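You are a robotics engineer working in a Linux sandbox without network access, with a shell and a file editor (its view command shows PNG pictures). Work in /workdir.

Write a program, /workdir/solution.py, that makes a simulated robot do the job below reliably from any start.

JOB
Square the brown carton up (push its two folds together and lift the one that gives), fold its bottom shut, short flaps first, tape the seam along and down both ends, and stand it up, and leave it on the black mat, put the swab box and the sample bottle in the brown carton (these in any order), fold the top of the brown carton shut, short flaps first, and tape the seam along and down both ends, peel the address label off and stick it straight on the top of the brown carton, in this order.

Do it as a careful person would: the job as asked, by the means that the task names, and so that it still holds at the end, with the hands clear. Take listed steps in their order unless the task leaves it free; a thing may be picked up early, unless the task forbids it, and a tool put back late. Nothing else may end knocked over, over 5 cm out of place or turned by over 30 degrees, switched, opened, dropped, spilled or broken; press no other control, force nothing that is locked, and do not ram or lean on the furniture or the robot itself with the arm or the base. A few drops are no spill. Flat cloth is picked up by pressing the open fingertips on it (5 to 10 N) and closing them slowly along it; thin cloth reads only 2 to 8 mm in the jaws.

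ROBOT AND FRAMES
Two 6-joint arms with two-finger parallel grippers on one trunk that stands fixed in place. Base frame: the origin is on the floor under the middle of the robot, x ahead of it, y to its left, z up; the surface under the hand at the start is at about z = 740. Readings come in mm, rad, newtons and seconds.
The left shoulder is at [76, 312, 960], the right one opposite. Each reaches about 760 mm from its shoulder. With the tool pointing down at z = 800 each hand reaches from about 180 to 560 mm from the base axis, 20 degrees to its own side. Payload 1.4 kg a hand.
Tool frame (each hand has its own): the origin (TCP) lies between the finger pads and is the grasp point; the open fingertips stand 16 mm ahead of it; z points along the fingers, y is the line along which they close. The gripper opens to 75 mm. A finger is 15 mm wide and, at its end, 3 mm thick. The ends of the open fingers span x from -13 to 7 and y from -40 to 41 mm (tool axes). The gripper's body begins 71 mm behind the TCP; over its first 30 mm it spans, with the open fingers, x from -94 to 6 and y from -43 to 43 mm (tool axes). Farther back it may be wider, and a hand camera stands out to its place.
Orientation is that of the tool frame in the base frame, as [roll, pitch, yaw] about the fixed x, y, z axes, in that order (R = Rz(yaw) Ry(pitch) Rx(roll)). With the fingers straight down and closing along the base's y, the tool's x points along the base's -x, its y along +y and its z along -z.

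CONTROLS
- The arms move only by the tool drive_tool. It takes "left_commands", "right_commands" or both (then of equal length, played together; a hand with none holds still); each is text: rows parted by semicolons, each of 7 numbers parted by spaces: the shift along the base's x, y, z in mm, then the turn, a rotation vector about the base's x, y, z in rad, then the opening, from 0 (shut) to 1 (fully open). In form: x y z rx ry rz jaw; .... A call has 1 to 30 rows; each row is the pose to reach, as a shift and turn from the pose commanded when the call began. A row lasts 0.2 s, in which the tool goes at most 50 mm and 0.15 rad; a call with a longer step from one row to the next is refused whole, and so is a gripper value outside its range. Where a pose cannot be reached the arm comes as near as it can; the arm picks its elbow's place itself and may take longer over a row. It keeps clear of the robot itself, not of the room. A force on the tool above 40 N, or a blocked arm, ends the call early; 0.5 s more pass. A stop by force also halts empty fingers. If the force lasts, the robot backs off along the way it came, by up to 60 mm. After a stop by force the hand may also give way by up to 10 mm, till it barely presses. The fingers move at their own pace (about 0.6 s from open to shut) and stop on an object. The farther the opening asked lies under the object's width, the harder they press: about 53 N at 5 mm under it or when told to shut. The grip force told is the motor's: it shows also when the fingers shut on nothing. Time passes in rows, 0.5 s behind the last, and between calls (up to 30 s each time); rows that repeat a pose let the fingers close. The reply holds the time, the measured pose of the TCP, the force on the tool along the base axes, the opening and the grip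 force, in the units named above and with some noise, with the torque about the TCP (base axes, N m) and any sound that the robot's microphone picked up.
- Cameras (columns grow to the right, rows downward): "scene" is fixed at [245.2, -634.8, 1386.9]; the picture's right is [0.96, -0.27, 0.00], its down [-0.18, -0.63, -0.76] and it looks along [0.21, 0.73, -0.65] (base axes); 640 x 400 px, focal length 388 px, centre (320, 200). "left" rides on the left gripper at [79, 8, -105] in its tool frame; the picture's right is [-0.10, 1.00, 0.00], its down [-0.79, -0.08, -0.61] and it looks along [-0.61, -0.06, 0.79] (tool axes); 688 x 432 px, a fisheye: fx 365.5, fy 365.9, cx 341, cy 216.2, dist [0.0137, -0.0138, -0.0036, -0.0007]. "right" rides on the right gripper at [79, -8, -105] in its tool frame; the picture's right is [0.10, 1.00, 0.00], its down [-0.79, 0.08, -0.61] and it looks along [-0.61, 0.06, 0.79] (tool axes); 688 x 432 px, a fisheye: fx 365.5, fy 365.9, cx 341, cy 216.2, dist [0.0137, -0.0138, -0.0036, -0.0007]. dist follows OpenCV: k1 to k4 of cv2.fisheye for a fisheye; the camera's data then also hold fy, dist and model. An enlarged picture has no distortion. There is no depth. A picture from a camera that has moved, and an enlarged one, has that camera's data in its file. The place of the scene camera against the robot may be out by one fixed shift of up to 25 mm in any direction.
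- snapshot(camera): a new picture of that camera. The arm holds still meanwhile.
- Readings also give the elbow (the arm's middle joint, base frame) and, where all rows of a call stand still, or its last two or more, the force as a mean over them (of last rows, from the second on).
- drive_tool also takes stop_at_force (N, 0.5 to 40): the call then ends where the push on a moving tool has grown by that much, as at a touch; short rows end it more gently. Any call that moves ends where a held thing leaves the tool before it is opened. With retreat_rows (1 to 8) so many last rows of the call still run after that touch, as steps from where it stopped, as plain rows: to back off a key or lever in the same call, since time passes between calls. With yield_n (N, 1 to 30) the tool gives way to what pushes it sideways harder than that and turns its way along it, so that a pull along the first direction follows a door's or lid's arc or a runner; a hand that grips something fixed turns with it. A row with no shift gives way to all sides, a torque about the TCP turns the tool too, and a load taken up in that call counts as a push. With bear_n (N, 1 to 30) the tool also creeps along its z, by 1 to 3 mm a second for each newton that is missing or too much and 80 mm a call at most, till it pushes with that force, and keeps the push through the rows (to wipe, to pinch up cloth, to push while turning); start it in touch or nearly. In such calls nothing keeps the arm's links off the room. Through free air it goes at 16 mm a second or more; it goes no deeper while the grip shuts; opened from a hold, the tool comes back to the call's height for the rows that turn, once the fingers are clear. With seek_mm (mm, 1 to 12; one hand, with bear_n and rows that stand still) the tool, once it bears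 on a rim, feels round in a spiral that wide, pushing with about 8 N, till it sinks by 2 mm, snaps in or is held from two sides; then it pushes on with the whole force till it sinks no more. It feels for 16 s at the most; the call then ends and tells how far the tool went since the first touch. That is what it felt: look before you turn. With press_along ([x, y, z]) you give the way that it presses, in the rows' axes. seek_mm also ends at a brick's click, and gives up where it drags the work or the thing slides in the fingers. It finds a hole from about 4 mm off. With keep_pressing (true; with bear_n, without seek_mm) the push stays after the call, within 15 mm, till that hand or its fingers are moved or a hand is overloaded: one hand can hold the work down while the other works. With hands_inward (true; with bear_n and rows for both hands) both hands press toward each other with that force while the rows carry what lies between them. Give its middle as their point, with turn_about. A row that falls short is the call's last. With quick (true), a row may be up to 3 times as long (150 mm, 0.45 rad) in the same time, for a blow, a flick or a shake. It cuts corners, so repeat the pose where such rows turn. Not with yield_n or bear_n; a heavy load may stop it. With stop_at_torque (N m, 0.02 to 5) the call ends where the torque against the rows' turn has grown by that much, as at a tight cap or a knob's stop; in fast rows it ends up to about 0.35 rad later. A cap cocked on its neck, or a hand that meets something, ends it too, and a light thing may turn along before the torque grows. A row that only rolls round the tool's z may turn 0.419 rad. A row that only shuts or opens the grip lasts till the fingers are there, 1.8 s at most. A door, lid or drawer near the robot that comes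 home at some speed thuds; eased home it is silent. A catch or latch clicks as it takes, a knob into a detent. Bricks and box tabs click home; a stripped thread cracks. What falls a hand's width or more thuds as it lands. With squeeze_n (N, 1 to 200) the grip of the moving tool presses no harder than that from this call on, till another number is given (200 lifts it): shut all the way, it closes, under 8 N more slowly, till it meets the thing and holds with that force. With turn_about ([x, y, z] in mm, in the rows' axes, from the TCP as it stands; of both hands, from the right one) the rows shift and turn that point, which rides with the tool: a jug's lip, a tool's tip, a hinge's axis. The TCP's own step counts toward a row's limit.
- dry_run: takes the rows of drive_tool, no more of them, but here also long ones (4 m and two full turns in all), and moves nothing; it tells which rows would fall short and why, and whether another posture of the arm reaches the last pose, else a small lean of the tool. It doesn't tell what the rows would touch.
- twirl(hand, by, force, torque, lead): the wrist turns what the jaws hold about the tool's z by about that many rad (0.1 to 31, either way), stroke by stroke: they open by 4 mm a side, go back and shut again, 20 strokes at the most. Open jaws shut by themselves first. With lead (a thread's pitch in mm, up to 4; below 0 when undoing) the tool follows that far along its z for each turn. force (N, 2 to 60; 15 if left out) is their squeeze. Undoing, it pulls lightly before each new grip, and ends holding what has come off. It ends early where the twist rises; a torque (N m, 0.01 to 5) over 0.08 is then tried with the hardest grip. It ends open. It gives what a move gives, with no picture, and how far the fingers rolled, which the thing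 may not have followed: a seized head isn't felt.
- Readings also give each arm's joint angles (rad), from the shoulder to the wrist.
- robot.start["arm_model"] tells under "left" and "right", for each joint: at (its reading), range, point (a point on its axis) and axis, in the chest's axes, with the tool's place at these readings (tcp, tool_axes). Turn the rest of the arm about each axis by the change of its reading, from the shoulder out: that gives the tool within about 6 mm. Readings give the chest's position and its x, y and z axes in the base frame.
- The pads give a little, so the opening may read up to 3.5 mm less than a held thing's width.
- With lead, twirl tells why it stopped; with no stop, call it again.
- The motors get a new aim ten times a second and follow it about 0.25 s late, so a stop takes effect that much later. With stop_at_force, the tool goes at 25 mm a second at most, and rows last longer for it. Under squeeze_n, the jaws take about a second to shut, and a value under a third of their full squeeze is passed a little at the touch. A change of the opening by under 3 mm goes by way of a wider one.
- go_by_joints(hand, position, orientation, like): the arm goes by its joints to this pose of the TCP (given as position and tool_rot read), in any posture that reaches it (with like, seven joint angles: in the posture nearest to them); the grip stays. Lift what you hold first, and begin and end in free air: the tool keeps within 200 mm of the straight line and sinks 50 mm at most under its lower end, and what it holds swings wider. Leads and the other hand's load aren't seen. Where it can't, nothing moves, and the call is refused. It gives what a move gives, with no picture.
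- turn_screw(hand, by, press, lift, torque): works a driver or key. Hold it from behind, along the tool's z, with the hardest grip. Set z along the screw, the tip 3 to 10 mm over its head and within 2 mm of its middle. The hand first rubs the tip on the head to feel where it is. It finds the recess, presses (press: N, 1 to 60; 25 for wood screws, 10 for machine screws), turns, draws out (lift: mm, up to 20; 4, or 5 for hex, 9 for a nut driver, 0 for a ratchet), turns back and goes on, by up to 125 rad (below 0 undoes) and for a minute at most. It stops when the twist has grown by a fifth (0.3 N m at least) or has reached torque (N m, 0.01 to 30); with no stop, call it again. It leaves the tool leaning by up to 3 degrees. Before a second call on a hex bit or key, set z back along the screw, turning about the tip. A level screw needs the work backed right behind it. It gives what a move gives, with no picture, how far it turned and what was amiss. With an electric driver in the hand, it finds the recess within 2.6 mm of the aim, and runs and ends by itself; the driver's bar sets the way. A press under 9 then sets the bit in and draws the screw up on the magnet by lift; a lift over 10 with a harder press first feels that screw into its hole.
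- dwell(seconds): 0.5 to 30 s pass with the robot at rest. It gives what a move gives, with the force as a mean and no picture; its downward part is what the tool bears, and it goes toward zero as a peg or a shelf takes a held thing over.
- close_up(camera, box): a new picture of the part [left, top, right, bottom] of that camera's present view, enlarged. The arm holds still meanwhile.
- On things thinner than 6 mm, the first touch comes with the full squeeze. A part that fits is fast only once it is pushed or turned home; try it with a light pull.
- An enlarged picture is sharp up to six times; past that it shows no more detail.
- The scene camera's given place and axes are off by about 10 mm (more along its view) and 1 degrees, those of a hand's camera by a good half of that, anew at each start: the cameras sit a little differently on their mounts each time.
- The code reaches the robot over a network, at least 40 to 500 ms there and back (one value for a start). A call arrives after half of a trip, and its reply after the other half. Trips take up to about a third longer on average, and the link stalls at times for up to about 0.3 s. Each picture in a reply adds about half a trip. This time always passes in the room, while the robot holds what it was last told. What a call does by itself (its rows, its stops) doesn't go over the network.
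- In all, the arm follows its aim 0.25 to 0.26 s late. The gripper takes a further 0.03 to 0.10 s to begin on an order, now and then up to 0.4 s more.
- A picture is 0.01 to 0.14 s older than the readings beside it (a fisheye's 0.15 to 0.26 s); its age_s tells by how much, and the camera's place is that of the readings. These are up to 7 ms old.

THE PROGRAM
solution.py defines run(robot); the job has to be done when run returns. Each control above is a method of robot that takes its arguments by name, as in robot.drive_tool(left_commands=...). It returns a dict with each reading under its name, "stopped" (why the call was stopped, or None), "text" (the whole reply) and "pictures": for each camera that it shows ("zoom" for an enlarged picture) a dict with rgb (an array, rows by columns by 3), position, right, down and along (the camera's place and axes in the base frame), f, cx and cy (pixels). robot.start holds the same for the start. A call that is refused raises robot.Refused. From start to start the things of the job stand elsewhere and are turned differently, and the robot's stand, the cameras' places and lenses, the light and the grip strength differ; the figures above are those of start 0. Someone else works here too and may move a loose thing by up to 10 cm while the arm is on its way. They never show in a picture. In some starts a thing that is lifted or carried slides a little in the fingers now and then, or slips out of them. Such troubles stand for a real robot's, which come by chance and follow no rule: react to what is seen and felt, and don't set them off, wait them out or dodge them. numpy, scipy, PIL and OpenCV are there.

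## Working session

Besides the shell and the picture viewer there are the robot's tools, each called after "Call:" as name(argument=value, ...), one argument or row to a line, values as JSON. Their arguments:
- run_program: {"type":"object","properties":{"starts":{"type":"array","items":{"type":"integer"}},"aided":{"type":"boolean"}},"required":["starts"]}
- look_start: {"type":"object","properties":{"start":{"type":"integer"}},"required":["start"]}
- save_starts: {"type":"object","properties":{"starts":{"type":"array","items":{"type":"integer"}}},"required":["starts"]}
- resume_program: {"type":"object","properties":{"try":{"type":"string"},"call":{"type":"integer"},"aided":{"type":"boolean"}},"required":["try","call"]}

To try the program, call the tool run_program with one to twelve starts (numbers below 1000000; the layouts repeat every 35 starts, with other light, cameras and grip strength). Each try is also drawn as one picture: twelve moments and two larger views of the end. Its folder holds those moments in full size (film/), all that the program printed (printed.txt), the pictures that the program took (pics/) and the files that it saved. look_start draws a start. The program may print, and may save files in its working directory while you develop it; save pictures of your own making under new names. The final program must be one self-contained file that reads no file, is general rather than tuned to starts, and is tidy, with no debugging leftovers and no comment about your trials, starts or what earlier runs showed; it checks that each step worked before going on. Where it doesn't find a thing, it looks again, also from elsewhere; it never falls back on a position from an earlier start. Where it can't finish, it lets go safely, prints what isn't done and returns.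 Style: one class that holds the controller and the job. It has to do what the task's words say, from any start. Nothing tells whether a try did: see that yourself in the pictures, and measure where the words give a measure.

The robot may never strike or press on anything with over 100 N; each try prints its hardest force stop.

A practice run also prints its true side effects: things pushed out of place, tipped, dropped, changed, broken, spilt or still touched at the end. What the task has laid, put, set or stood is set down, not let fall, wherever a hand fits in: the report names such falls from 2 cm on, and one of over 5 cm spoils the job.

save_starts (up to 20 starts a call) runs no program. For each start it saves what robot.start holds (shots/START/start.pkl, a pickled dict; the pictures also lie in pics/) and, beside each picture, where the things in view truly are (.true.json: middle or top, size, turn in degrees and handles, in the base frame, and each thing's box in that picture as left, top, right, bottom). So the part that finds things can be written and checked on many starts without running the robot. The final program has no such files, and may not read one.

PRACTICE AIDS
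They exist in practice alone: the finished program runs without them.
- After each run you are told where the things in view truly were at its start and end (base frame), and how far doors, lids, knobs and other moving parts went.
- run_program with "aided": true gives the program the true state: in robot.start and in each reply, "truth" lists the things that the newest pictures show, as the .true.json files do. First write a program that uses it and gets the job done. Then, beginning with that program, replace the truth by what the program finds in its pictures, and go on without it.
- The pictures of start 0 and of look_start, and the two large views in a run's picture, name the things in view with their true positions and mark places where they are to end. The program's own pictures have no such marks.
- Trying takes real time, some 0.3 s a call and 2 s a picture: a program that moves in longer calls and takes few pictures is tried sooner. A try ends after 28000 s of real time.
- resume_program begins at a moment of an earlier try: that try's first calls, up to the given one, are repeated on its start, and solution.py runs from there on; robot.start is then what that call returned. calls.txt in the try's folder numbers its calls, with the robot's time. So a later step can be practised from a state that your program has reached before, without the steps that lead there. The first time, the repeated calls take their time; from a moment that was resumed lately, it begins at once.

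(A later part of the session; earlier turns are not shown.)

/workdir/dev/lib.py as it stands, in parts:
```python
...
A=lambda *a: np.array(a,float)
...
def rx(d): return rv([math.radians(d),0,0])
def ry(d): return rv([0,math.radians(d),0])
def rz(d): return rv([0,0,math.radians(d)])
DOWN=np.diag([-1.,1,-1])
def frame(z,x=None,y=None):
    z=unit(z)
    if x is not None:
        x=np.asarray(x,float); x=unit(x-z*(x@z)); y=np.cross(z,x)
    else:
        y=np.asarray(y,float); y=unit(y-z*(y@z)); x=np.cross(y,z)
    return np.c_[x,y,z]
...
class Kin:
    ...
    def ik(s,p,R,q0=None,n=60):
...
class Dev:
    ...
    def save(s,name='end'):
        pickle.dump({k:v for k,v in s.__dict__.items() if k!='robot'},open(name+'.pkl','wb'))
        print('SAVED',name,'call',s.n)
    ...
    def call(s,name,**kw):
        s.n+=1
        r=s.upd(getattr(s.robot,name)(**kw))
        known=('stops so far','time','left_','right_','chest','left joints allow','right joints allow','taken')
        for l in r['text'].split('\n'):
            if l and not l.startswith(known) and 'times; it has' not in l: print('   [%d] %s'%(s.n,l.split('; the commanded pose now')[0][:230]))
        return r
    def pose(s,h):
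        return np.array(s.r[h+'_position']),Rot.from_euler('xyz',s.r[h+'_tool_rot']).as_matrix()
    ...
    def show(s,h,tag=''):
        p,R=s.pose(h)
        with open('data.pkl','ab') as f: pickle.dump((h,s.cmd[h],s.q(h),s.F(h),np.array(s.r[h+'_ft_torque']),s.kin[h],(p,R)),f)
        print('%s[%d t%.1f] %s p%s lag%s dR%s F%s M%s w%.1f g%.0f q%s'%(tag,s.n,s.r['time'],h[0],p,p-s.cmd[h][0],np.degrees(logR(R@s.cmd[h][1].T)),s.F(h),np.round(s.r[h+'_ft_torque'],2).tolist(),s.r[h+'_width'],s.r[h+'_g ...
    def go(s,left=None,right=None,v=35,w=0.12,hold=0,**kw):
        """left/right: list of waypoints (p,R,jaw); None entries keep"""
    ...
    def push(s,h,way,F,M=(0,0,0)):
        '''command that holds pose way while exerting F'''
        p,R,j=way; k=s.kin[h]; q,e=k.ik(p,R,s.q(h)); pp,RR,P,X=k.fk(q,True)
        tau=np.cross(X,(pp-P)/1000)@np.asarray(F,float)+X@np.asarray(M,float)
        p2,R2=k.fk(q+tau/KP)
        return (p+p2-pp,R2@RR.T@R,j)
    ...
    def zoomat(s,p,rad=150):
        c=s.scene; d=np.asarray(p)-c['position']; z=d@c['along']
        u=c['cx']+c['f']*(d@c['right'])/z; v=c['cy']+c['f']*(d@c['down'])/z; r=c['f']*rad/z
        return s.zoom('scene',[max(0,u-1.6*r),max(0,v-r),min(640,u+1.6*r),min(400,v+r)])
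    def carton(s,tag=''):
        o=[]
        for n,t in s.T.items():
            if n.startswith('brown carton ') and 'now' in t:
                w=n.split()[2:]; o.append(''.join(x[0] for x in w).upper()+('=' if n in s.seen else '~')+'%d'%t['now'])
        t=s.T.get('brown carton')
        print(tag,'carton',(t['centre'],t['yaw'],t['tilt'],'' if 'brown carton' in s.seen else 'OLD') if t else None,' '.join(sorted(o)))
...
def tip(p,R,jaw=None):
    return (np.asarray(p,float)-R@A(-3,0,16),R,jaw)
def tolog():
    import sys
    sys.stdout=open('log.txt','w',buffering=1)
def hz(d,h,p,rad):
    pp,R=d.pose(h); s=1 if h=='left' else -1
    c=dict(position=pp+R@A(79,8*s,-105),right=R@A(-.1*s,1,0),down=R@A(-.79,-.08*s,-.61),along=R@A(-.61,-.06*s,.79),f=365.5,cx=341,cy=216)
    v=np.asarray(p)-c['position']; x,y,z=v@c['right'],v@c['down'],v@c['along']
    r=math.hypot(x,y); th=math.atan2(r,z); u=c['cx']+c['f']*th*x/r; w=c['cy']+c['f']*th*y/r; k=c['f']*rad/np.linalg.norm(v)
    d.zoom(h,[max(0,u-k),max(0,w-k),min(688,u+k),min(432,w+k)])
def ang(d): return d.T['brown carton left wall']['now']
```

View /workdir/view/a.png

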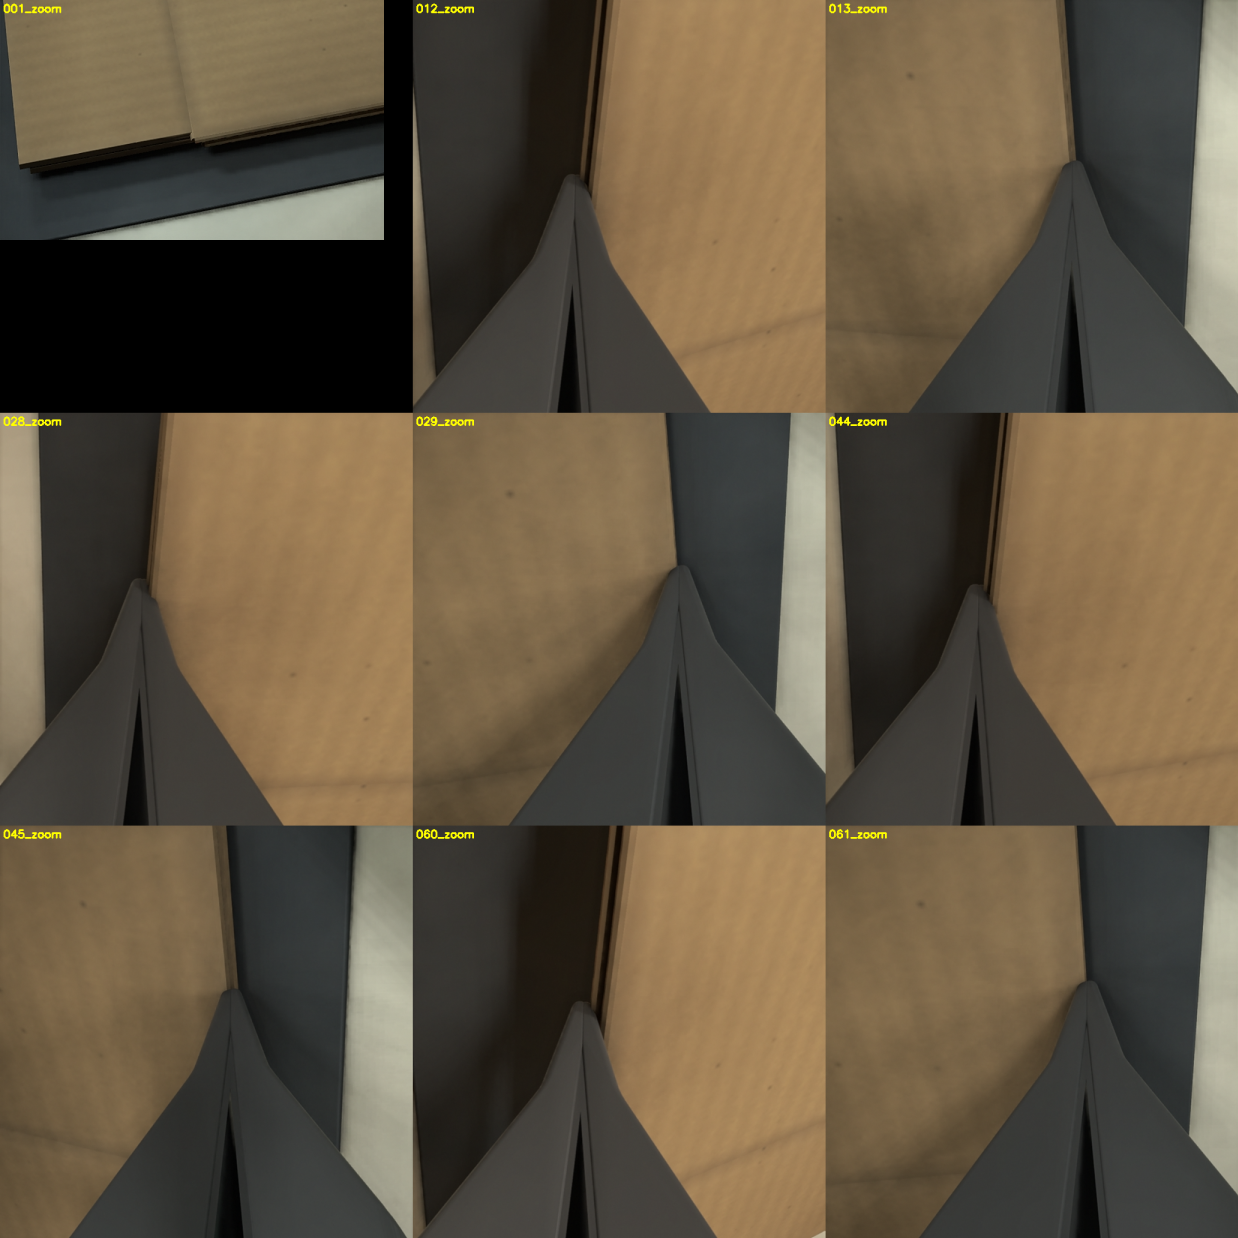

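```bash
cd /workdir; cat > solution.py <<'E'
import sys; sys.path.insert(0,'/workdir/dev')
from lib import *
def run(robot):
    tolog()
    d=Dev(robot)
    zl=744.5;zr=745
    for al,ar in [(35,18)]:
        RL=rx(-al)@DOWN; RR=rx(ar)@DOWN
        c=d.T['brown carton']['centre']; x,y=c[0],c[1]-70
        d.go(left=tip((x,y+190,800),RL,0),right=tip((x,y-182,800),RR,0))
        d.go(left=tip((x,y+190,zl),RL,0),right=tip((x,y-182,zr),RR,0),v=15)
        for F,dz in [(4,0),(12,0),(12,20),(20,20),(28,20),(30,40),(30,80)]:
            d.go(left=d.push('left',tip((x,y+174-dz**2/680,zl+dz),RL,0),(0,-F,-F*-dz/340)),right=d.push('right',tip((x,y-173,zr),RR,0),(0,F,0)),v=8,w=.05,hold=1)
            if F>=20: d.show('left');d.carton()
            if ang(d)>10: return
        d.go(left=d.push('left',tip((x,y+174,zl),RL,0),(0,-4,0)),right=d.push('right',tip((x,y-173,zr),RR,0),(0,4,0)),v=8,w=.05)
        d.go(left=tip((x,y+190,zl),RL,0),right=tip((x,y-182,zr),RR,0),v=15)
        d.go(left=tip((x,y+190,800),RL,0),right=tip((x,y-182,800),RR,0))
    d.carton()
    c=d.T['brown carton']['centre']; x,y=c[0],c[1]-70
    RL=ry(-25)@rz(-90)@DOWN
    d.go(left=tip((x-130,y+60,800),RL,0))
    d.go(left=tip((x-130,y+60,735),RL,0),v=5,stop_at_force=5); d.show('left')
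    z=(d.pose('left')[0]+d.pose('left')[1]@A(-3,0,16))[2]; print(z)
    d.go(left=tip((x-130,y+60,z+7),RL,0),v=5)
    d.go(left=tip((x-116,y+60,z+7),RL,0),v=3); d.show('left'); d.carton()
    d.go(left=d.push('left',tip((x-116,y+60,z+3),RL,0),(0,0,-15)),v=3); d.show('left'); d.carton()
    hz(d,'left',d.pose('left')[0]+A(0,0,-14),30)
    RR=rx(25)@DOWN
    d.go(right=tip((x,y-182,zr),RR,0),v=15)
    d.go(right=tip((x,y-165,zr),RR,0),v=5); d.show('right'); d.carton()
    d.save('pinned')
    for a in [4,8,12,20,30]:
        r=128
        d.go(right=tip((x,y-30-r*math.cos(math.radians(a)),zr+r*math.sin(math.radians(a))),rx(25+a)@DOWN,0),v=5); d.show('right');d.carton()
    d.zoomat(A(380,0,780),200)
    d.save('held')
E
```

```text
(no output)
```

Call:
run_program(
  starts=[3],
  aided=true,
)

```text
start 3: the program ran to its end; ended at 13 s after 8 calls; force stops 0; side effects: lab carton is still touched; lab carton right is still touched; lab carton left is still touched; lab carton back is still touched; picture: runs/012_start3/film.png
truly, at the start (base frame, mm): brown carton middle [380.0, 70.0, 744.0], turned -90.0 degrees; black mat top [385.0, 0.0, 742.0], turned -90.0 degrees; swab box middle [307.0, 259.0, 760.0], turned 50.0 degrees; brown carton inside top [335.0, 70.0, 815.0], turned -90.0 degrees; sample bottle middle [425.0, 329.0, 777.0], turned 29.0 degrees; address label middle [540.0, 275.0, 815.0], turned -90.0 degrees; brown carton back bottom flap middle [294.0, -70.0, 753.0], turned to 0.0 degrees (shut 90.0, open 0.0); brown carton front bottom flap middle [294.0, 70.0, 744.0], turned to 0.0 degrees (shut 90.0, open 0.0); brown carton right bottom flap middle [298.0, -100.0, 746.0], turned to -0.0 degrees (shut 90.0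, open 0.0); brown carton left bottom flap middle [298.0, 100.0, 750.0], turned to 0.0 degrees (shut 90.0, open 0.0); brown carton back wall middle [380.0, -70.0, 753.0], turned to 178.0 degrees (shut 90.0, open 0.0); brown carton right wall middle [380.0, -100.0, 746.0], turned to 2.0 degrees (shut 90.0, open 0.0); brown carton left wall middle [380.0, 100.0, 750.0], turned to 2.0 degrees (shut 90.0, open 0.0); brown carton back top flap middle [466.0, -70.0, 753.0], turned to 0.0 degrees (shut 90.0, open 0.0); brown carton left top flap middle [462.0, 100.0, 750.0], turned to 0.0 degrees (shut 90.0, open 0.0); brown carton right top flap middle [462.0, -100.0, 746.0], turned to -0.0 degrees (shut 90.0, open 0.0)
truly, at the end (base frame, mm): brown carton middle [378.0, 67.0, 769.0], turned -89.0 degrees; black mat top [385.0, 0.0, 742.0], turned -90.0 degrees; swab box middle [307.0, 259.0, 760.0], turned 50.0 degrees; brown carton inside top [334.0, 49.0, 838.0], turned -89.0 degrees; sample bottle middle [425.0, 329.0, 777.0], turned 29.0 degrees; address label middle [540.0, 275.0, 815.0], turned -90.0 degrees; brown carton right wall middle [381.0, -100.0, 745.0], turned to 15.5 degrees (shut 90.0, open 0.0); brown carton left wall middle [377.0, 94.0, 799.0], turned to 15.5 degrees (shut 90.0, open 0.0); brown carton back wall middle [381.0, -74.0, 775.0], turned to 164.5 degrees (shut 90.0, open 0.0); brown carton right bottom flap middle [299.0, -102.0, 745.0], turned to -0.0 degrees (shut 90.0, open 0.0); brown carton left bottom flap middle [295.0, 92.0, 799.0], turned to 0.0 degrees (shut 90.0, open 0.0); brown carton left top flap middle [460.0, 95.0, 799.0], turned to 0.0 degrees (shut 90.0, open 0.0); red tape gun middle [414.0, -296.0, 769.0], turned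 10.0 degrees; brown carton back bottom flap middle [294.0, -75.0, 775.0], turned to 0.0 degrees (shut 90.0, open 0.0); brown carton back top flap middle [467.0, -72.0, 775.0], turned to 0.0 degrees (shut 90.0, open 0.0); brown carton front bottom flap middle [292.0, 66.0, 769.0], turned to 0.0 degrees (shut 90.0, open 0.0)
truly, parts that move: brown carton back bottom flap turns from 90 (shut) to 0 (open) degrees: 0 at the start, 0 to 0 on the way, 0 at the end; brown carton front bottom flap turns from 90 (shut) to 0 (open) degrees: 0 at the start, 0 to 0 on the way, 0 at the end; brown carton right bottom flap turns from 90 (shut) to 0 (open) degrees: -0 at the start, -0 to -0 on the way, -0 at the end; brown carton left bottom flap turns from 90 (shut) to 0 (open) degrees: 0 at the start, 0 to 0 on the way, 0 at the end; brown carton back wall turns from 90 (shut) to 0 (open) degrees: 178 at the start, 164.5 to 178 on the way, 164.5 at the end; brown carton right wall turns from 90 (shut) to 0 (open) degrees: 2 at the start, 2 to 15.5 on the way, 15.5 at the end; brown carton left wall turns from 90 (shut) to 0 (open) degrees: 2 at the start, 2 to 15.5 on the way, 15.5 at the end; brown carton back top flap turns from 90 (shut) to 0 (open) degrees: 0 at the start, 0 to 0 on the way, 0 at the end
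```

```bash
cd /workdir; C=3 S=0.6 W=130 ./last
```

```text
/workdir/runs/012_start3
[6 t10.1] l p[373.9 175.3 782.2] lag[ -1.2  28.8 -22.6] dR[10.6 -2.1 -1.5] F[ 2.  17.2  0.7] M[0.21, -0.02, -0.11] w0.2 g40 q[0.07
 carton ([378.0, 70.0, 759.0], -90.0, 4, '') BBF=0 BTF=0 BW=178 FBF~0 LBF=0 LTF=0 LW=2 RBF=0 RTF=0 RW=2
[7 t11.6] l p[373.6 173.  784.4] lag[ -0.3  38.9 -33.1] dR[14.9 -2.9 -1.8] F[-1.9 23.2  1.9] M[0.39, -0.1, -0.15] w0.2 g41 q[0.07,
 carton ([378.0, 70.0, 756.0], -89.0, 7, '') BBF=0 BTF=0 BW=172 FBF~0 LBF=0 LTF=0 LW=8 RBF=0 RTF=0 RW=8
[8 t13.4] l p[373.  167.9 810.1] lag[  0.   39.7 -33.5] dR[15.3 -2.8 -1.7] F[-2.8 26.7  5.1] M[0.39, -0.1, -0.15] w0.2 g41 q[0.08,
 carton ([378.0, 67.0, 769.0], -89.0, 14, '') BBF=0 BTF=0 BW=164 FBF~0 LBF=0 LTF=0 LW=15 RBF=0 RTF=0 RW=15
```

View /workdir/view/a.png

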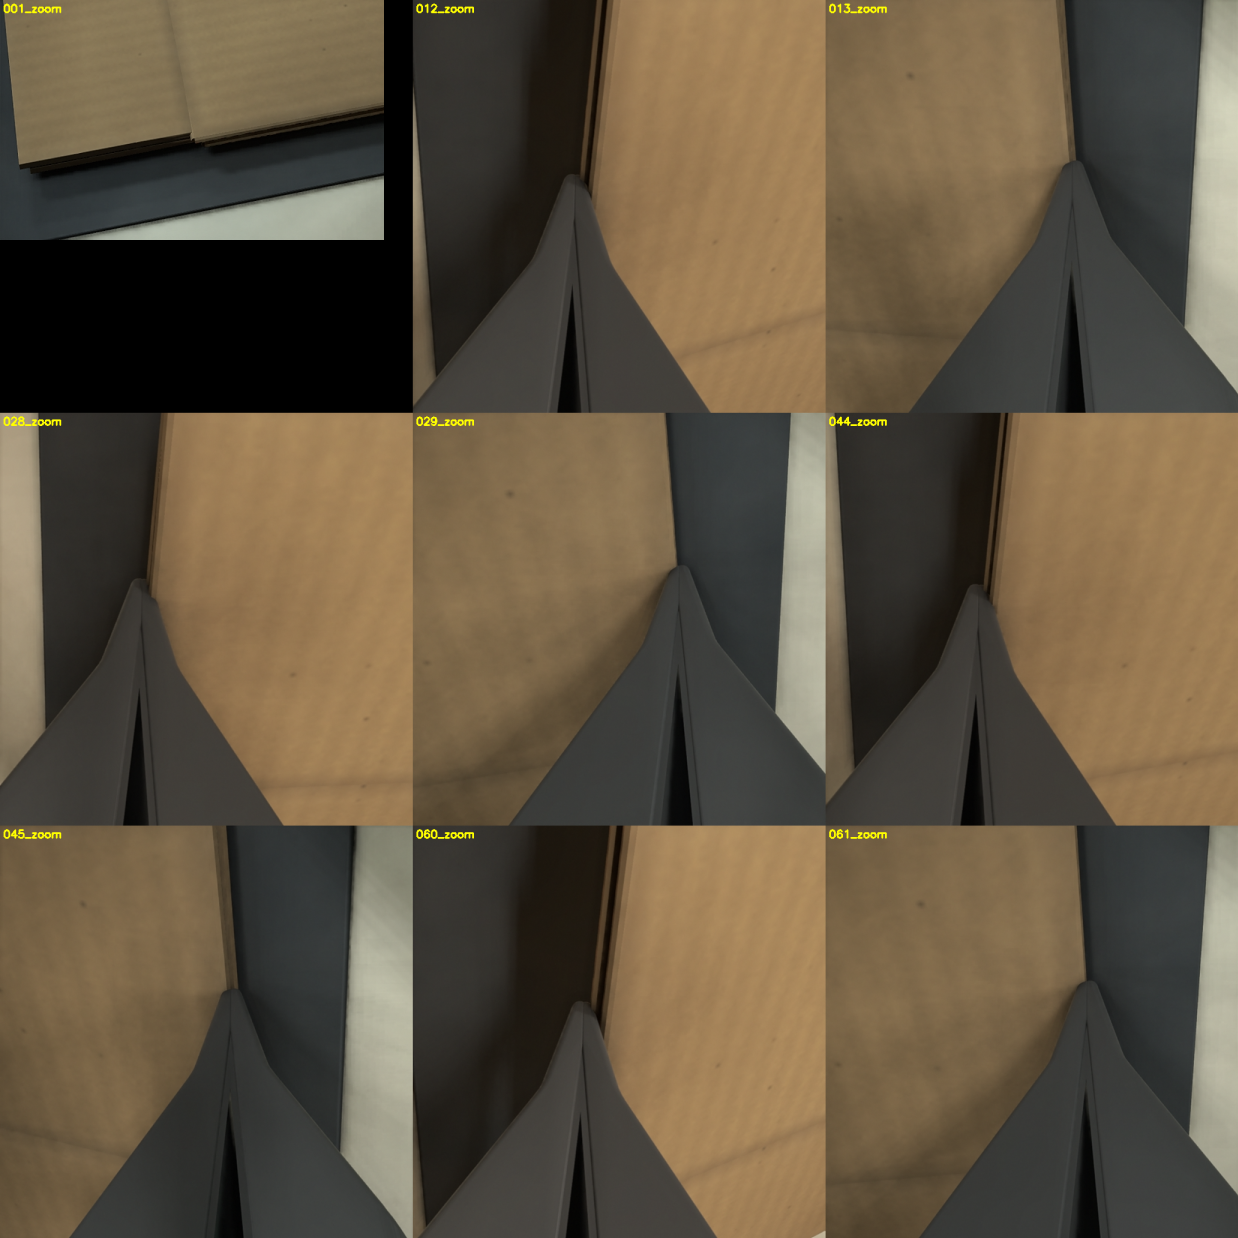

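```bash
cd /workdir; sed -i 's/\[ -n "\$P" \] \&\& python3/[ -z "$P" ] \&\& echo NO PICS; [ -n "$P" ] \&\& python3/' last
cat >> dev/lib.py <<'E'
def tipof(d,h):
    p,R=d.pose(h); return p+R@A(-3,0,16)
sind=lambda a: math.sin(math.radians(a))
cosd=lambda a: math.cos(math.radians(a))
def brief(d,tag=''):
    print(tag,'[%d]'%d.n,' '.join('%s%s F%s'%(h[0],tipof(d,h),d.F(h)) for h in H),end=' '); d.carton()
E
cat > solution.py <<'E'
import sys; sys.path.insert(0,'/workdir/dev')
from lib import *
def run(robot):
    tolog()
    d=Dev(robot)
    zl=744.5;zr=745
    RL=rx(-35)@DOWN; RR=rx(18)@DOWN
    x,y=380,0
    d.go(left=tip((x,y+190,800),RL,0),right=tip((x,y-182,800),RR,0))
    d.go(left=tip((x,y+190,zl),RL,0),right=tip((x,y-182,zr),RR,0),v=15)
    for F,dz in [(4,0),(12,0),(12,20),(20,20),(28,20),(28,40),(10,50)]:
        d.go(left=d.push('left',tip((x,y+174-dz**2/400,zl+dz),RL,0),(0,-F,F*dz/340)),right=d.push('right',tip((x,y-173,zr),RR,0),(0,F,0)),v=8,w=.05,hold=1)
        brief(d,F)
    def diag(th): return math.sqrt(200**2+140**2+2*200*140*cosd(th))
    th=20; F=8
    for f in [.5,0]:
        hl=200*sind(th)*f; hr=140*sind(th)*(1-f); D=math.sqrt((diag(th)+7)**2-(hl-hr)**2)
        d.go(left=d.push('left',tip((x,y+D/2,zl+hl),rx(-25)@DOWN,0),(0,-F,0)),right=d.push('right',tip((x,y-D/2,zr+hr),RR,0),(0,F,0)),v=8,w=.05,hold=1); brief(d)
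    yl=y+D/2
    def at(th,F):
        d.go(left=d.push('left',tip((x,yl,zl),rx(-25)@DOWN,0),(0,-F,0)),right=d.push('right',tip((x,yl-207-140*cosd(th),zr+140*sind(th)-min(12,th/4)),rx(18-th/9)@DOWN,0),(0,F,0)),v=8,w=.05,hold=1); brief(d,th)
    for th in [30,40,50,60,70,80,90]: at(th,3)
    d.zoomat(A(380,0,800),200)
    d.save('sq90')
    for th in [80,70,60,50,40]: at(th,0)
    d.call('dwell',seconds=10); brief(d)
    d.zoomat(A(380,0,800),200)
    d.save('held')
E
```

```text
(no output)
```

Call:
run_program(
  starts=[3],
  aided=true,
)

```text
start 3: the program ran to its end; ended at 51 s after 26 calls; force stops 0; side effects: lab carton right is still touched; lab carton left is still touched; picture: runs/013_start3/film.png
truly, at the start (base frame, mm): brown carton middle [380.0, 70.0, 744.0], turned -90.0 degrees; black mat top [385.0, 0.0, 742.0], turned -90.0 degrees; swab box middle [307.0, 259.0, 760.0], turned 50.0 degrees; brown carton inside top [335.0, 70.0, 815.0], turned -90.0 degrees; sample bottle middle [425.0, 329.0, 777.0], turned 29.0 degrees; address label middle [540.0, 275.0, 815.0], turned -90.0 degrees; brown carton back bottom flap middle [294.0, -70.0, 753.0], turned to 0.0 degrees (shut 90.0, open 0.0); brown carton front bottom flap middle [294.0, 70.0, 744.0], turned to 0.0 degrees (shut 90.0, open 0.0); brown carton right bottom flap middle [298.0, -100.0, 746.0], turned to -0.0 degrees (shut 90.0, open 0.0); brown carton left bottom flap middle [298.0, 100.0, 750.0], turned to 0.0 degrees (shut 90.0, open 0.0); brown carton back wall middle [380.0, -70.0, 753.0], turned to 178.0 degrees (shut 90.0, open 0.0); brown carton right wall middle [380.0, -100.0, 746.0], turned to 2.0 degrees (shut 90.0, open 0.0); brown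 carton left wall middle [380.0, 100.0, 750.0], turned to 2.0 degrees (shut 90.0, open 0.0); brown carton back top flap middle [466.0, -70.0, 753.0], turned to 0.0 degrees (shut 90.0, open 0.0); brown carton left top flap middle [462.0, 100.0, 750.0], turned to 0.0 degrees (shut 90.0, open 0.0); brown carton right top flap middle [462.0, -100.0, 746.0], turned to -0.0 degrees (shut 90.0, open 0.0)
truly, at the end (base frame, mm): brown carton middle [380.0, 72.0, 744.0], turned -90.0 degrees; black mat top [385.0, 0.0, 742.0], turned -90.0 degrees; swab box middle [307.0, 259.0, 760.0], turned 50.0 degrees; brown carton inside top [335.0, 72.0, 815.0], turned -90.0 degrees; sample bottle middle [425.0, 329.0, 777.0], turned 29.0 degrees; address label middle [540.0, 275.0, 815.0], turned -90.0 degrees; brown carton left wall middle [380.0, 116.0, 788.0], turned to 35.3 degrees (shut 90.0, open 0.0); brown carton right wall middle [379.0, -87.0, 785.0], turned to 35.3 degrees (shut 90.0, open 0.0); brown carton left bottom flap middle [297.0, 116.0, 788.0], turned to 0.0 degrees (shut 90.0, open 0.0); brown carton back wall middle [379.0, -43.0, 828.0], turned to 144.7 degrees (shut 90.0, open 0.0); brown carton left top flap middle [462.0, 115.0, 787.0], turned to 1.4 degrees (shut 90.0, open 0.0); brown carton right bottom flap middle [297.0, -86.0, 784.0], turned to 0.0 degrees (shut 90.0, open 0.0); brown carton right top flap middle [461.0, -87.0, 785.0], turned to 0.3 degrees (shut 90.0, open 0.0); brown carton back bottom flap middle [293.0, -42.0, 828.0], turned to 0.0 degrees (shut 90.0, open 0.0); brown carton front bottom flap middle [293.0, 72.0, 744.0], turned to 0.1 degrees (shut 90.0, open 0.0); brown carton back top flap middle [466.0, -43.0, 828.0], turned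 to 0.0 degrees (shut 90.0, open 0.0)
truly, parts that move: brown carton back bottom flap turns from 90 (shut) to 0 (open) degrees: 0 at the start, 0 to 0 on the way, 0 at the end; brown carton front bottom flap turns from 90 (shut) to 0 (open) degrees: 0 at the start, 0 to 0.1 on the way, 0.1 at the end; brown carton right bottom flap turns from 90 (shut) to 0 (open) degrees: -0 at the start, -0 to -0 on the way, 0 at the end; brown carton left bottom flap turns from 90 (shut) to 0 (open) degrees: 0 at the start, 0 to 0 on the way, 0 at the end; brown carton back wall turns from 90 (shut) to 0 (open) degrees: 178 at the start, 92.1 to 178 on the way, 144.7 at the end; brown carton right wall turns from 90 (shut) to 0 (open) degrees: 2 at the start, 2 to 87.9 on the way, 35.3 at the end; brown carton left wall turns from 90 (shut) to 0 (open) degrees: 2 at the start, 2 to 87.9 on the way, 35.3 at the end; brown carton back top flap turns from 90 (shut) to 0 (open) degrees: 0 at the start, 0 to 0 on the way, 0 at the end
```

```bash
cd /workdir; C=2 S=0.8 W=200 ./last | sed 's/BBF.*LW/LW/; s/RBF.*//'
```

```text
/workdir/runs/013_start3
4 [3] l[379.5 170.5 746.7] F[ 0.4  3.4 -1. ] r[ 380.6 -167.5  747.5] F[-1.5 -3.3  1.4]  carton ([379.0, 72.0, 744.0], -90.0, 0, '') LW=2 
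12 [4] l[379.1 169.2 748.1] F[ 0.9 10.1 -0.1] r[ 380.3 -165.3  747.3] F[ 0.2 -9.3 -0.2]  carton ([379.0, 72.0, 744.0], -90.0, 0, '') LW=2 
12 [5] l[378.4 167.6 766.6] F[ 0.8  9.1 -1.2] r[ 380.4 -166.7  746.8] F[  0.3 -10.3  -1.2]  carton ([379.0, 71.0, 757.0], -90.0, 4, '') LW=2 
20 [6] l[376.8 165.3 769.2] F[ 1.5 15.9  1.1] r[ 379.7 -166.   746.8] F[  2.1 -14.8  -1.5]  carton ([378.0, 70.0, 758.0], -89.0, 4, '') LW=2 
28 [7] l[376.  162.8 771.2] F[ 1.  23.1  1.2] r[ 380.9 -164.   747.3] F[  1.6 -22.9  -1.5]  carton ([378.0, 69.0, 755.0], -89.0, 7, '') LW=7 
28 [8] l[376.5 158.8 794.9] F[-0.1 25.2  3.6] r[ 380.6 -163.8  746.9] F[ -0.7 -23.9  -0.9]  carton ([378.0, 68.0, 767.0], -89.0, 14, '') LW=14 
10 [9] l[377.2 160.2 800.5] F[ 1.2  8.  -0.7] r[ 379.3 -168.9  746.2] F[ 1.1 -7.8 -1.5]  carton ([377.0, 66.0, 771.0], -90.0, 15, '') LW=16 
 [10] l[379.5 166.9 780.9] F[-1.   6.4  1.2] r[ 381.  -168.   768.6] F[-0.1 -6.6 -2.1]  carton ([381.0, 69.0, 766.0], -90.0, 7, '') LW=13 
 [11] l[380.2 166.3 746.7] F[0.  6.9 1.1] r[ 381.7 -166.   792.9] F[ 2.3 -6.2 -1. ]  carton ([381.0, 68.0, 750.0], -90.0, 3, '') LW=13 
30 [12] l[379.6 168.6 745.6] F[1.  4.3 1.7] r[ 380.2 -163.3  805.4] F[ 0.3 -4.7 -0.4]  carton ([380.0, 69.0, 754.0], -90.0, 6, '') LW=11 
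40 [13] l[379.4 170.1 745.2] F[1.9 5.4 0.5] r[ 377.7 -157.8  823. ] F[-0.5 -7.5 -0.3]  carton ([379.0, 71.0, 759.0], -90.0, 9, '') LW=11 
50 [14] l[378.7 173.5 744.5] F[-1.2  6.6  4.4] r[ 375.4 -147.8  837.4] F[-0.5 -8.9  1.5]  carton ([378.0, 75.0, 759.0], -91.0, 9, '') LW=17 
60 [15] l[378.9 173.4 744.1] F[-0.9  4.8  0.7] r[ 379.7 -115.7  854.3] F[-0.9 -7.4  2.3]  carton ([380.0, 73.0, 744.0], -90.0, 0, '') LW=50 
70 [16] l[379.1 173.9 743.7] F[-1.1  5.4  0.7] r[379.  -96.2 867. ] F[-0.8 -8.2  8.9]  carton ([380.0, 73.0, 744.0], -90.0, 0, '') LW=60 
80 [17] l[379.3 174.3 743.5] F[-1.5  4.7 -0.2] r[378.6 -71.1 877.4] F[ 2.3 -7.7 16. ]  carton ([380.0, 73.0, 744.0], -90.0, 0, '') LW=71 
90 [18] l[379.2 174.6 743.3] F[-1.8  6.8  1.1] r[378.8 -35.1 884.4] F[-1.9 -5.4 17.1]  carton ([380.0, 73.0, 744.0], -90.0, 0, '') LW=87 
SAVED sq90 call 19
80 [20] l[379.5 175.1 743.3] F[-1.7  2.2  2.6] r[378.5 -67.3 878.7] F[-0.1 -5.7 17.1]  carton ([380.0, 73.0, 744.0], -90.0, 0, '') LW=74 
70 [21] l[379.4 175.2 743.2] F[0.9 2.4 2. ] r[378.2 -98.5 865.8] F[ 5.  -4.5  9.1]  carton ([380.0, 73.0, 744.0], -90.0, 0, '') LW=59 
60 [22] l[379.4 175.1 743.2] F[1.9 2.4 2. ] r[ 378.4 -116.9  853. ] F[ 2.8 -2.   3. ]  carton ([379.0, 74.0, 744.0], -90.0, 0, '') LW=50 
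50 [23] l[379.4 175.  743.2] F[0.4 2.3 2.1] r[ 378.8 -130.8  839.9] F[2.2 0.2 1.1]  carton ([379.0, 74.0, 744.0], -90.0, 0, '') LW=42 
40 [24] l[379.8 172.6 743.7] F[ 1.4  1.5 -0.4] r[ 380.4 -145.4  826.1] F[-0.8  0.6  0.8]  carton ([380.0, 72.0, 744.0], -90.0, 0, '') LW=35 
 [25] l[379.7 172.4 743.7] F[0.5 1.  0.6] r[ 380.2 -145.5  825.9] F[0.2 0.5 0.1]  carton ([380.0, 72.0, 744.0], -90.0, 0, '') LW=35 
SAVED held call 26
```

```bash
cd /workdir; cat > solution.py <<'E'
import sys; sys.path.insert(0,'/workdir/dev')
from lib import *
def run(robot):
    tolog()
    d=Dev(robot,'/workdir/runs/013_start3/sq90.pkl')
    x=380
    d.go(left=tip((x,200,790),rx(-25)@DOWN,0)); d.go(left=tip((x,300,930),DOWN,0)); brief(d)
    t0=tipof(d,'right'); a0=ang(d); R=d.pose('right')[1]
    def at(th,Fz=6):
        p=t0+140*A(0,-cosd(th)+cosd(a0),sind(th)-sind(a0))
        d.go(right=d.push('right',tip(p,R,0),(0,-Fz*cosd(th)*(th<90)+2,-Fz)),v=8,hold=1); brief(d,th)
    for th in [95,105,115,125,135]: at(th)
    d.zoomat(A(380,0,800),200)
    d.save('over')
    for th in [125,115,105,95]: at(th,3)
    p=d.cmd['right'][0]
    for k in [10,20,40,80]:
        d.go(right=(p+A(0,-k,k/3),),v=8,hold=1); brief(d)
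    d.call('dwell',seconds=10); brief(d)
    d.call('dwell',seconds=30); brief(d)
    d.zoomat(A(380,0,800),200)
    d.save('held')
E
```

```text
(no output)
```

Call:
resume_program(
  try="runs/013_start3",
  call=19,
  aided=true,
)

```text
start 3: the program ran to its end; ended at 97 s after 19 calls; force stops 0; side effects: none; picture: runs/014_start3/film.png
truly, at the start (base frame, mm): brown carton middle [380.0, 70.0, 744.0], turned -90.0 degrees; black mat top [385.0, 0.0, 742.0], turned -90.0 degrees; swab box middle [307.0, 259.0, 760.0], turned 50.0 degrees; brown carton inside top [335.0, 70.0, 815.0], turned -90.0 degrees; sample bottle middle [425.0, 329.0, 777.0], turned 29.0 degrees; address label middle [540.0, 275.0, 815.0], turned -90.0 degrees; brown carton back bottom flap middle [294.0, -70.0, 753.0], turned to 0.0 degrees (shut 90.0, open 0.0); brown carton front bottom flap middle [294.0, 70.0, 744.0], turned to 0.0 degrees (shut 90.0, open 0.0); brown carton right bottom flap middle [298.0, -100.0, 746.0], turned to -0.0 degrees (shut 90.0, open 0.0); brown carton left bottom flap middle [298.0, 100.0, 750.0], turned to 0.0 degrees (shut 90.0, open 0.0); brown carton back wall middle [380.0, -70.0, 753.0], turned to 178.0 degrees (shut 90.0, open 0.0); brown carton right wall middle [380.0, -100.0, 746.0], turned to 2.0 degrees (shut 90.0, open 0.0); brown carton left wall middle [380.0, 100.0, 750.0], turned to 2.0 degrees (shut 90.0, open 0.0); brown carton back top flap middle [466.0, -70.0, 753.0], turned to 0.0 degrees (shut 90.0, open 0.0); brown carton left top flap middle [462.0, 100.0, 750.0], turned to 0.0 degrees (shut 90.0, open 0.0); brown carton right top flap middle [462.0, -100.0, 746.0], turned to -0.0 degrees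 (shut 90.0, open 0.0)
truly, at the end (base frame, mm): brown carton middle [380.0, 69.0, 744.0], turned -90.0 degrees; black mat top [385.0, 0.0, 742.0], turned -90.0 degrees; swab box middle [307.0, 261.0, 760.0], turned 49.0 degrees; brown carton inside top [335.0, 70.0, 815.0], turned -90.0 degrees; sample bottle middle [425.0, 329.0, 777.0], turned 29.0 degrees; address label middle [540.0, 275.0, 815.0], turned -90.0 degrees; brown carton right wall middle [379.0, -38.0, 815.0], turned to 85.2 degrees (shut 90.0, open 0.0); brown carton right bottom flap middle [297.0, -38.0, 815.0], turned to 0.0 degrees (shut 90.0, open 0.0); brown carton right top flap middle [462.0, -38.0, 815.0], turned to 0.3 degrees (shut 90.0, open 0.0); brown carton back wall middle [380.0, 58.0, 887.0], turned to 94.8 degrees (shut 90.0, open 0.0); brown carton back bottom flap middle [293.0, 58.0, 887.0], turned to 0.0 degrees (shut 90.0, open 0.0); brown carton back top flap middle [466.0, 58.0, 888.0], turned to -1.3 degrees (shut 90.0, open 0.0); brown carton left wall middle [380.0, 166.0, 816.0], turned to 85.2 degrees (shut 90.0, open 0.0); brown carton left bottom flap middle [297.0, 165.0, 816.0], turned to 1.3 degrees (shut 90.0, open 0.0); brown carton left top flap middle [462.0, 165.0, 816.0], turned to 1.3 degrees (shut 90.0, open 0.0); red tape gun middle [414.0, -296.0, 769.0], turned 10.0 degrees
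truly, parts that move: brown carton back bottom flap turns from 90 (shut) to 0 (open) degrees: 0 at the start, 0 to 0 on the way, 0 at the end; brown carton front bottom flap turns from 90 (shut) to 0 (open) degrees: 0 at the start, 0 to 0.2 on the way, 0.2 at the end; brown carton right bottom flap turns from 90 (shut) to 0 (open) degrees: -0 at the start, -0 to -0 on the way, 0 at the end; brown carton left bottom flap turns from 90 (shut) to 0 (open) degrees: 0 at the start, 0 to 1.8 on the way, 1.3 at the end; brown carton back wall turns from 90 (shut) to 0 (open) degrees: 178 at the start, 45 to 178 on the way, 94.8 at the end; brown carton right wall turns from 90 (shut) to 0 (open) degrees: 2 at the start, 2 to 135 on the way, 85.2 at the end; brown carton left wall turns from 90 (shut) to 0 (open) degrees: 2 at the start, 2 to 135 on the way, 85.2 at the end; brown carton back top flap turns from 90 (shut) to 0 (open) degrees: 0 at the start, -1.8 to 0 on the way, -1.3 at the end
```

```bash
cd /workdir; C=2 S=0.8 W=200 ./last | sed 's/BBF.*LW/LW/; s/RBF.*//'
```

```text
/workdir/runs/014_start3
 [21] l[379.8 301.  926.3] F[-1.8  0.3 -1.5] r[379.3 -23.1 884.4] F[ 0.6 -2.  13. ]  carton ([380.0, 72.0, 744.0], -90.0, 0, '') LW=93 
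95 [22] l[380.  300.9 926.3] F[ 1.3  0.2 -0.5] r[379.6 -14.7 885.4] F[-1.1 -2.1  6.2]  carton ([380.0, 72.0, 744.0], -90.0, 0, '') LW=96 
105 [23] l[380.1 300.9 926.4] F[ 1.1 -0.2 -0.6] r[379.9  11.4 880.7] F[-1.8 -1.3  5.7]  carton ([380.0, 72.0, 744.0], -90.0, 0, '') LW=107 
115 [24] l[380.1 300.9 926.5] F[-0.4 -0.2 -0.7] r[380.1  35.6 871.4] F[-1.6 -1.8  3.1]  carton ([380.0, 72.0, 744.0], -90.0, 0, '') LW=118 
125 [25] l[380.1 300.9 926.5] F[-0.1 -0.9 -0.7] r[380.4  55.5 858.6] F[-2.1 -2.8  1.9]  carton ([380.0, 72.0, 744.0], -90.0, 0, '') LW=128 
135 [26] l[380.2 300.9 926.6] F[-0.4 -0.5 -1. ] r[379.3  65.6 847.5] F[-1.5 -6.3 11.6]  carton ([380.0, 69.0, 744.0], -90.0, 0, '') LW=135 
SAVED over call 27
125 [28] l[380.2 300.9 926.6] F[-0.3  0.4 -0.2] r[380.7  54.8 858. ] F[3.  0.8 1. ]  carton ([380.0, 69.0, 744.0], -90.0, 0, '') LW=130 
115 [29] l[380.2 301.  926.7] F[ 0.1 -0.7 -1.2] r[381.6  34.1 870.9] F[1.6 2.2 0.9]  carton ([380.0, 69.0, 744.0], -90.0, 0, '') LW=120 
105 [30] l[380.2 301.  926.7] F[ 0.6 -0.5 -0.3] r[381.4  12.8 879.6] F[1.3 2.5 1.5]  carton ([380.0, 69.0, 744.0], -90.0, 0, '') LW=110 
95 [31] l[380.3 301.  926.7] F[ 0.1 -0.8  0.8] r[381.4  -9.8 884.8] F[2.  2.2 3.5]  carton ([380.0, 69.0, 744.0], -90.0, 0, '') LW=101 
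 [32] l[380.3 301.  926.8] F[-0.6 -0.8 -0.9] r[381.3 -20.8 886.7] F[0.8 1.4 1. ]  carton ([380.0, 69.0, 744.0], -90.0, 0, '') LW=96 
 [33] l[380.3 301.  926.8] F[ 0.3 -0.8  0. ] r[380.8 -33.1 889.6] F[2.1 1.6 0.5]  carton ([380.0, 69.0, 744.0], -90.0, 0, '') LW=90 
 [34] l[380.3 301.  926.8] F[ 0.9 -1.  -0.3] r[381.8 -53.9 895.5] F[2.1 1.7 0.3]  carton ([380.0, 69.0, 744.0], -90.0, 0, '') LW=85 
 [35] l[380.3 301.  926.8] F[ 0.9 -0.5 -0.5] r[383.1 -94.2 908. ] F[2.2 0.2 0.4]  carton ([380.0, 69.0, 744.0], -90.0, 0, '') LW=85 
 [36] l[380.3 301.1 927.1] F[-0.2 -0.4  0. ] r[383.  -94.3 908.1] F[ 1.7  1.1 -0.2]  carton ([380.0, 69.0, 744.0], -90.0, 0, '') LW=85 
 [37] l[380.2 301.3 927.2] F[ 0.6 -0.1 -0.6] r[382.9 -94.4 908.4] F[0.6 0.1 0.8]  carton ([380.0, 69.0, 744.0], -90.0, 0, '') LW=85 
SAVED held call 38
```

```bash
cd /workdir; cat > solution.py <<'E'
import sys; sys.path.insert(0,'/workdir/dev')
from lib import *
def run(robot):
    tolog()
    d=Dev(robot,'/workdir/runs/014_start3/held.pkl')
    RL=ry(-15)@rz(-60)@DOWN
    d.go(left=tip((370,155,930),RL,0),right=tip((300,-80,930),DOWN,0))
    d.go(left=d.push('left',tip((370,160,888),RL,0),(0,0,-10)),v=8); brief(d)
    hx,hy=334,-33
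    R=ry(-60)@DOWN
    R=frame((.6,.6,-.5),x=(0,0,-1))
    print(d.kin['right'].ik(*tip((290,-45,815),R)[:2]))
    R=frame((.6,.6,-.5),x=(0,0,1))
    print(d.kin['right'].ik(*tip((290,-45,815),R)[:2]))
    d.go(right=tip((290,-60,900),R,0))
    def at(a,r=45): return tip((hx-r*cosd(a)-5*sind(a),hy+r*sind(a)-5*cosd(a),820),R,0)
    d.go(right=at(-15))
    for top in [45,90,115,135]:
        d.go(right=[at(a) for a in range(top-45,top+1,10)]+[at(top)],v=8,hold=1); brief(d,top)
        d.go(right=[at(a) for a in range(top,max(-10,top-80),-10)],v=8,hold=1); brief(d,'rel')
    d.zoomat(A(380,0,800),200)
    d.save('held')
E
```

```text
(no output)
```

Call:
resume_program(
  try="runs/014_start3",
  call=38,
  aided=true,
)

```text
start 3: the program ran to its end; ended at 114 s after 13 calls; force stops 0; side effects: lab carton back is still touched; picture: runs/015_start3/film.png
truly, at the start (base frame, mm): brown carton middle [380.0, 70.0, 744.0], turned -90.0 degrees; black mat top [385.0, 0.0, 742.0], turned -90.0 degrees; swab box middle [307.0, 259.0, 760.0], turned 50.0 degrees; brown carton inside top [335.0, 70.0, 815.0], turned -90.0 degrees; sample bottle middle [425.0, 329.0, 777.0], turned 29.0 degrees; address label middle [540.0, 275.0, 815.0], turned -90.0 degrees; brown carton back bottom flap middle [294.0, -70.0, 753.0], turned to 0.0 degrees (shut 90.0, open 0.0); brown carton front bottom flap middle [294.0, 70.0, 744.0], turned to 0.0 degrees (shut 90.0, open 0.0); brown carton right bottom flap middle [298.0, -100.0, 746.0], turned to -0.0 degrees (shut 90.0, open 0.0); brown carton left bottom flap middle [298.0, 100.0, 750.0], turned to 0.0 degrees (shut 90.0, open 0.0); brown carton back wall middle [380.0, -70.0, 753.0], turned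 to 178.0 degrees (shut 90.0, open 0.0); brown carton right wall middle [380.0, -100.0, 746.0], turned to 2.0 degrees (shut 90.0, open 0.0); brown carton left wall middle [380.0, 100.0, 750.0], turned to 2.0 degrees (shut 90.0, open 0.0); brown carton back top flap middle [466.0, -70.0, 753.0], turned to 0.0 degrees (shut 90.0, open 0.0); brown carton left top flap middle [462.0, 100.0, 750.0], turned to 0.0 degrees (shut 90.0, open 0.0); brown carton right top flap middle [462.0, -100.0, 746.0], turned to -0.0 degrees (shut 90.0, open 0.0)
truly, at the end (base frame, mm): brown carton middle [380.0, 69.0, 744.0], turned -90.0 degrees; black mat top [385.0, 0.0, 742.0], turned -90.0 degrees; swab box middle [307.0, 261.0, 760.0], turned 49.0 degrees; sample bottle middle [425.0, 329.0, 777.0], turned 29.0 degrees; address label middle [540.0, 275.0, 815.0], turned -90.0 degrees; brown carton left wall middle [380.0, 165.0, 815.0], turned to 85.1 degrees (shut 90.0, open 0.0); brown carton back wall middle [380.0, 57.0, 887.0], turned to 95.0 degrees (shut 90.0, open 0.0); brown carton left bottom flap middle [298.0, 164.0, 815.0], turned to 1.3 degrees (shut 90.0, open 0.0); brown carton right bottom flap middle [297.0, -38.0, 815.0], turned to 0.0 degrees (shut 90.0, open 0.0); brown carton back bottom flap middle [294.0, 58.0, 887.0], turned to 0.0 degrees (shut 90.0, open 0.0); brown carton left top flap middle [463.0, 164.0, 815.0], turned to 1.3 degrees (shut 90.0, open 0.0); brown carton right wall middle [380.0, -39.0, 815.0], turned to 85.1 degrees (shut 90.0, open 0.0); brown carton back top flap middle [466.0, 57.0, 888.0], turned to -1.3 degrees (shut 90.0, open 0.0); brown carton front bottom flap middle [294.0, 69.0, 744.0], turned to 0.2 degrees (shut 90.0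, open 0.0); brown carton right top flap middle [462.0, -39.0, 815.0], turned to 0.3 degrees (shut 90.0, open 0.0); brown carton front top flap middle [466.0, 69.0, 744.0], turned to 0.1 degrees (shut 90.0, open 0.0)
truly, parts that move: brown carton back bottom flap turns from 90 (shut) to 0 (open) degrees: 0 at the start, 0 to 0 on the way, 0 at the end; brown carton front bottom flap turns from 90 (shut) to 0 (open) degrees: 0 at the start, 0 to 0.2 on the way, 0.2 at the end; brown carton right bottom flap turns from 90 (shut) to 0 (open) degrees: -0 at the start, -0 to -0 on the way, 0 at the end; brown carton left bottom flap turns from 90 (shut) to 0 (open) degrees: 0 at the start, 0 to 1.9 on the way, 1.3 at the end; brown carton back wall turns from 90 (shut) to 0 (open) degrees: 178 at the start, 45 to 178 on the way, 95 at the end; brown carton right wall turns from 90 (shut) to 0 (open) degrees: 2 at the start, 2 to 135 on the way, 85.1 at the end; brown carton left wall turns from 90 (shut) to 0 (open) degrees: 2 at the start, 2 to 135 on the way, 85.1 at the end; brown carton back top flap turns from 90 (shut) to 0 (open) degrees: 0 at the start, -1.7 to 0 on the way, -1.3 at the end
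```

```bash
cd /workdir; C=2 S=1 W=250 ./last | sed 's/BBF.*LW/LW/; s/RTF.*//'
```

```text
/workdir/runs/015_start3
 [40] l[362.4 156.8 886.3] F[-1.  -1.6 13.2] r[299.9 -79.6 929.3] F[ 0.   0.6 -1.1]  carton ([380.0, 69.0, 744.0], -90.0, 0, '') LW=85 RBF=0 
(array([ 0.9,  0.2,  2.9, -1. ,  1.6,  0. ]), np.float64(0.14937069347597517))
(array([ 0.5,  1.3,  3.1, -1.5,  1. ,  2.1]), np.float64(272.8795133001975))
   [41] right hand out of reach, approached as far as the arm can: row 15 (row 15: joint 6 at its end (1 is at the shoulder); short by 2.0 mm and 0.122 rad)
   [42] right hand out of reach, approached as far as the arm can: row 1 (row 1: joint 6 at its end (1 is at the shoulder); short by 12.0 mm and 0.122 rad)
   [43] right hand out of reach, approached as far as the arm can: row 1 (row 1: joint 6 at its end (1 is at the shoulder); short by 7.0 mm and 0.07 rad)
45 [43] l[362.5 157.2 886.3] F[-1.2 -1.4 12.8] r[292.4 -66.9 907. ] F[-0.7  0.4  0.9]  carton ([380.0, 69.0, 744.0], -90.0, 0, '') LW=85 RBF=0 
   [44] right hand out of reach, approached as far as the arm can: row 1 (row 1: joint 6 at its end (1 is at the shoulder); short by 8.0 mm and 0.052 rad)
rel [44] l[362.5 157.2 886.3] F[-0.9 -1.4 12.1] r[292.7 -67.2 906. ] F[-1.1  1.   1.1]  carton ([380.0, 69.0, 744.0], -90.0, 0, '') LW=85 RBF=0 
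   [45] right hand out of reach, approached as far as the arm can: row 1 (row 1: joint 6 at its end (1 is at the shoulder); short by 8.0 mm and 0.052 rad)
90 [45] l[362.5 157.2 886.3] F[-1.1 -1.6 11.6] r[293.6 -67.9 905.5] F[-1.3 -0.1  0.9]  carton ([380.0, 69.0, 744.0], -90.0, 0, '') LW=85 RBF=0 
   [46] right hand out of reach, approached as far as the arm can: row 1 (row 1: joint 6 at its end (1 is at the shoulder); short by 8.0 mm and 0.052 rad)
rel [46] l[362.5 157.2 886.3] F[-0.7 -1.  12.1] r[294.2 -68.3 904.7] F[-0.9  1.   0.8]  carton ([380.0, 69.0, 744.0], -90.0, 0, '') LW=85 RBF=0 
   [47] right hand out of reach, approached as far as the arm can: row 1 (row 1: joint 6 at its end (1 is at the shoulder); short by 7.0 mm and 0.052 rad)
115 [47] l[362.6 157.2 886.3] F[-2.3 -1.4 12. ] r[294.9 -68.9 903.9] F[-0.1  0.7  0.7]  carton ([380.0, 69.0, 744.0], -90.0, 0, '') LW=85 RBF=0 
   [48] right hand out of reach, approached as far as the arm can: row 1 (row 1: joint 6 at its end (1 is at the shoulder); short by 7.0 mm and 0.052 rad)
rel [48] l[362.6 157.2 886.2] F[-1.2 -1.9 10.9] r[295.4 -69.3 903.8] F[0.9 1.3 0.8]  carton ([380.0, 69.0, 744.0], -90.0, 0, '') LW=85 RBF=0 
   [49] right hand out of reach, approached as far as the arm can: row 1 (row 1: joint 6 at its end (1 is at the shoulder); short by 8.0 mm and 0.052 rad)
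135 [49] l[362.6 157.2 886.2] F[-0.8 -1.8 11.2] r[296.3 -70.1 902.2] F[-0.6  1.1  1.3]  carton ([380.0, 69.0, 744.0], -90.0, 0, '') LW=85 RBF=0 
   [50] right hand out of reach, approached as far as the arm can: row 1 (row 1: joint 6 at its end (1 is at the shoulder); short by 7.0 mm and 0.052 rad)
rel [50] l[362.6 157.2 886.2] F[-1.6 -1.6 12.8] r[296.9 -70.3 901.7] F[-1.2  0.7  2.9]  carton ([380.0, 69.0, 744.0], -90.0, 0, '') LW=85 RBF=0 
SAVED held call 51
```

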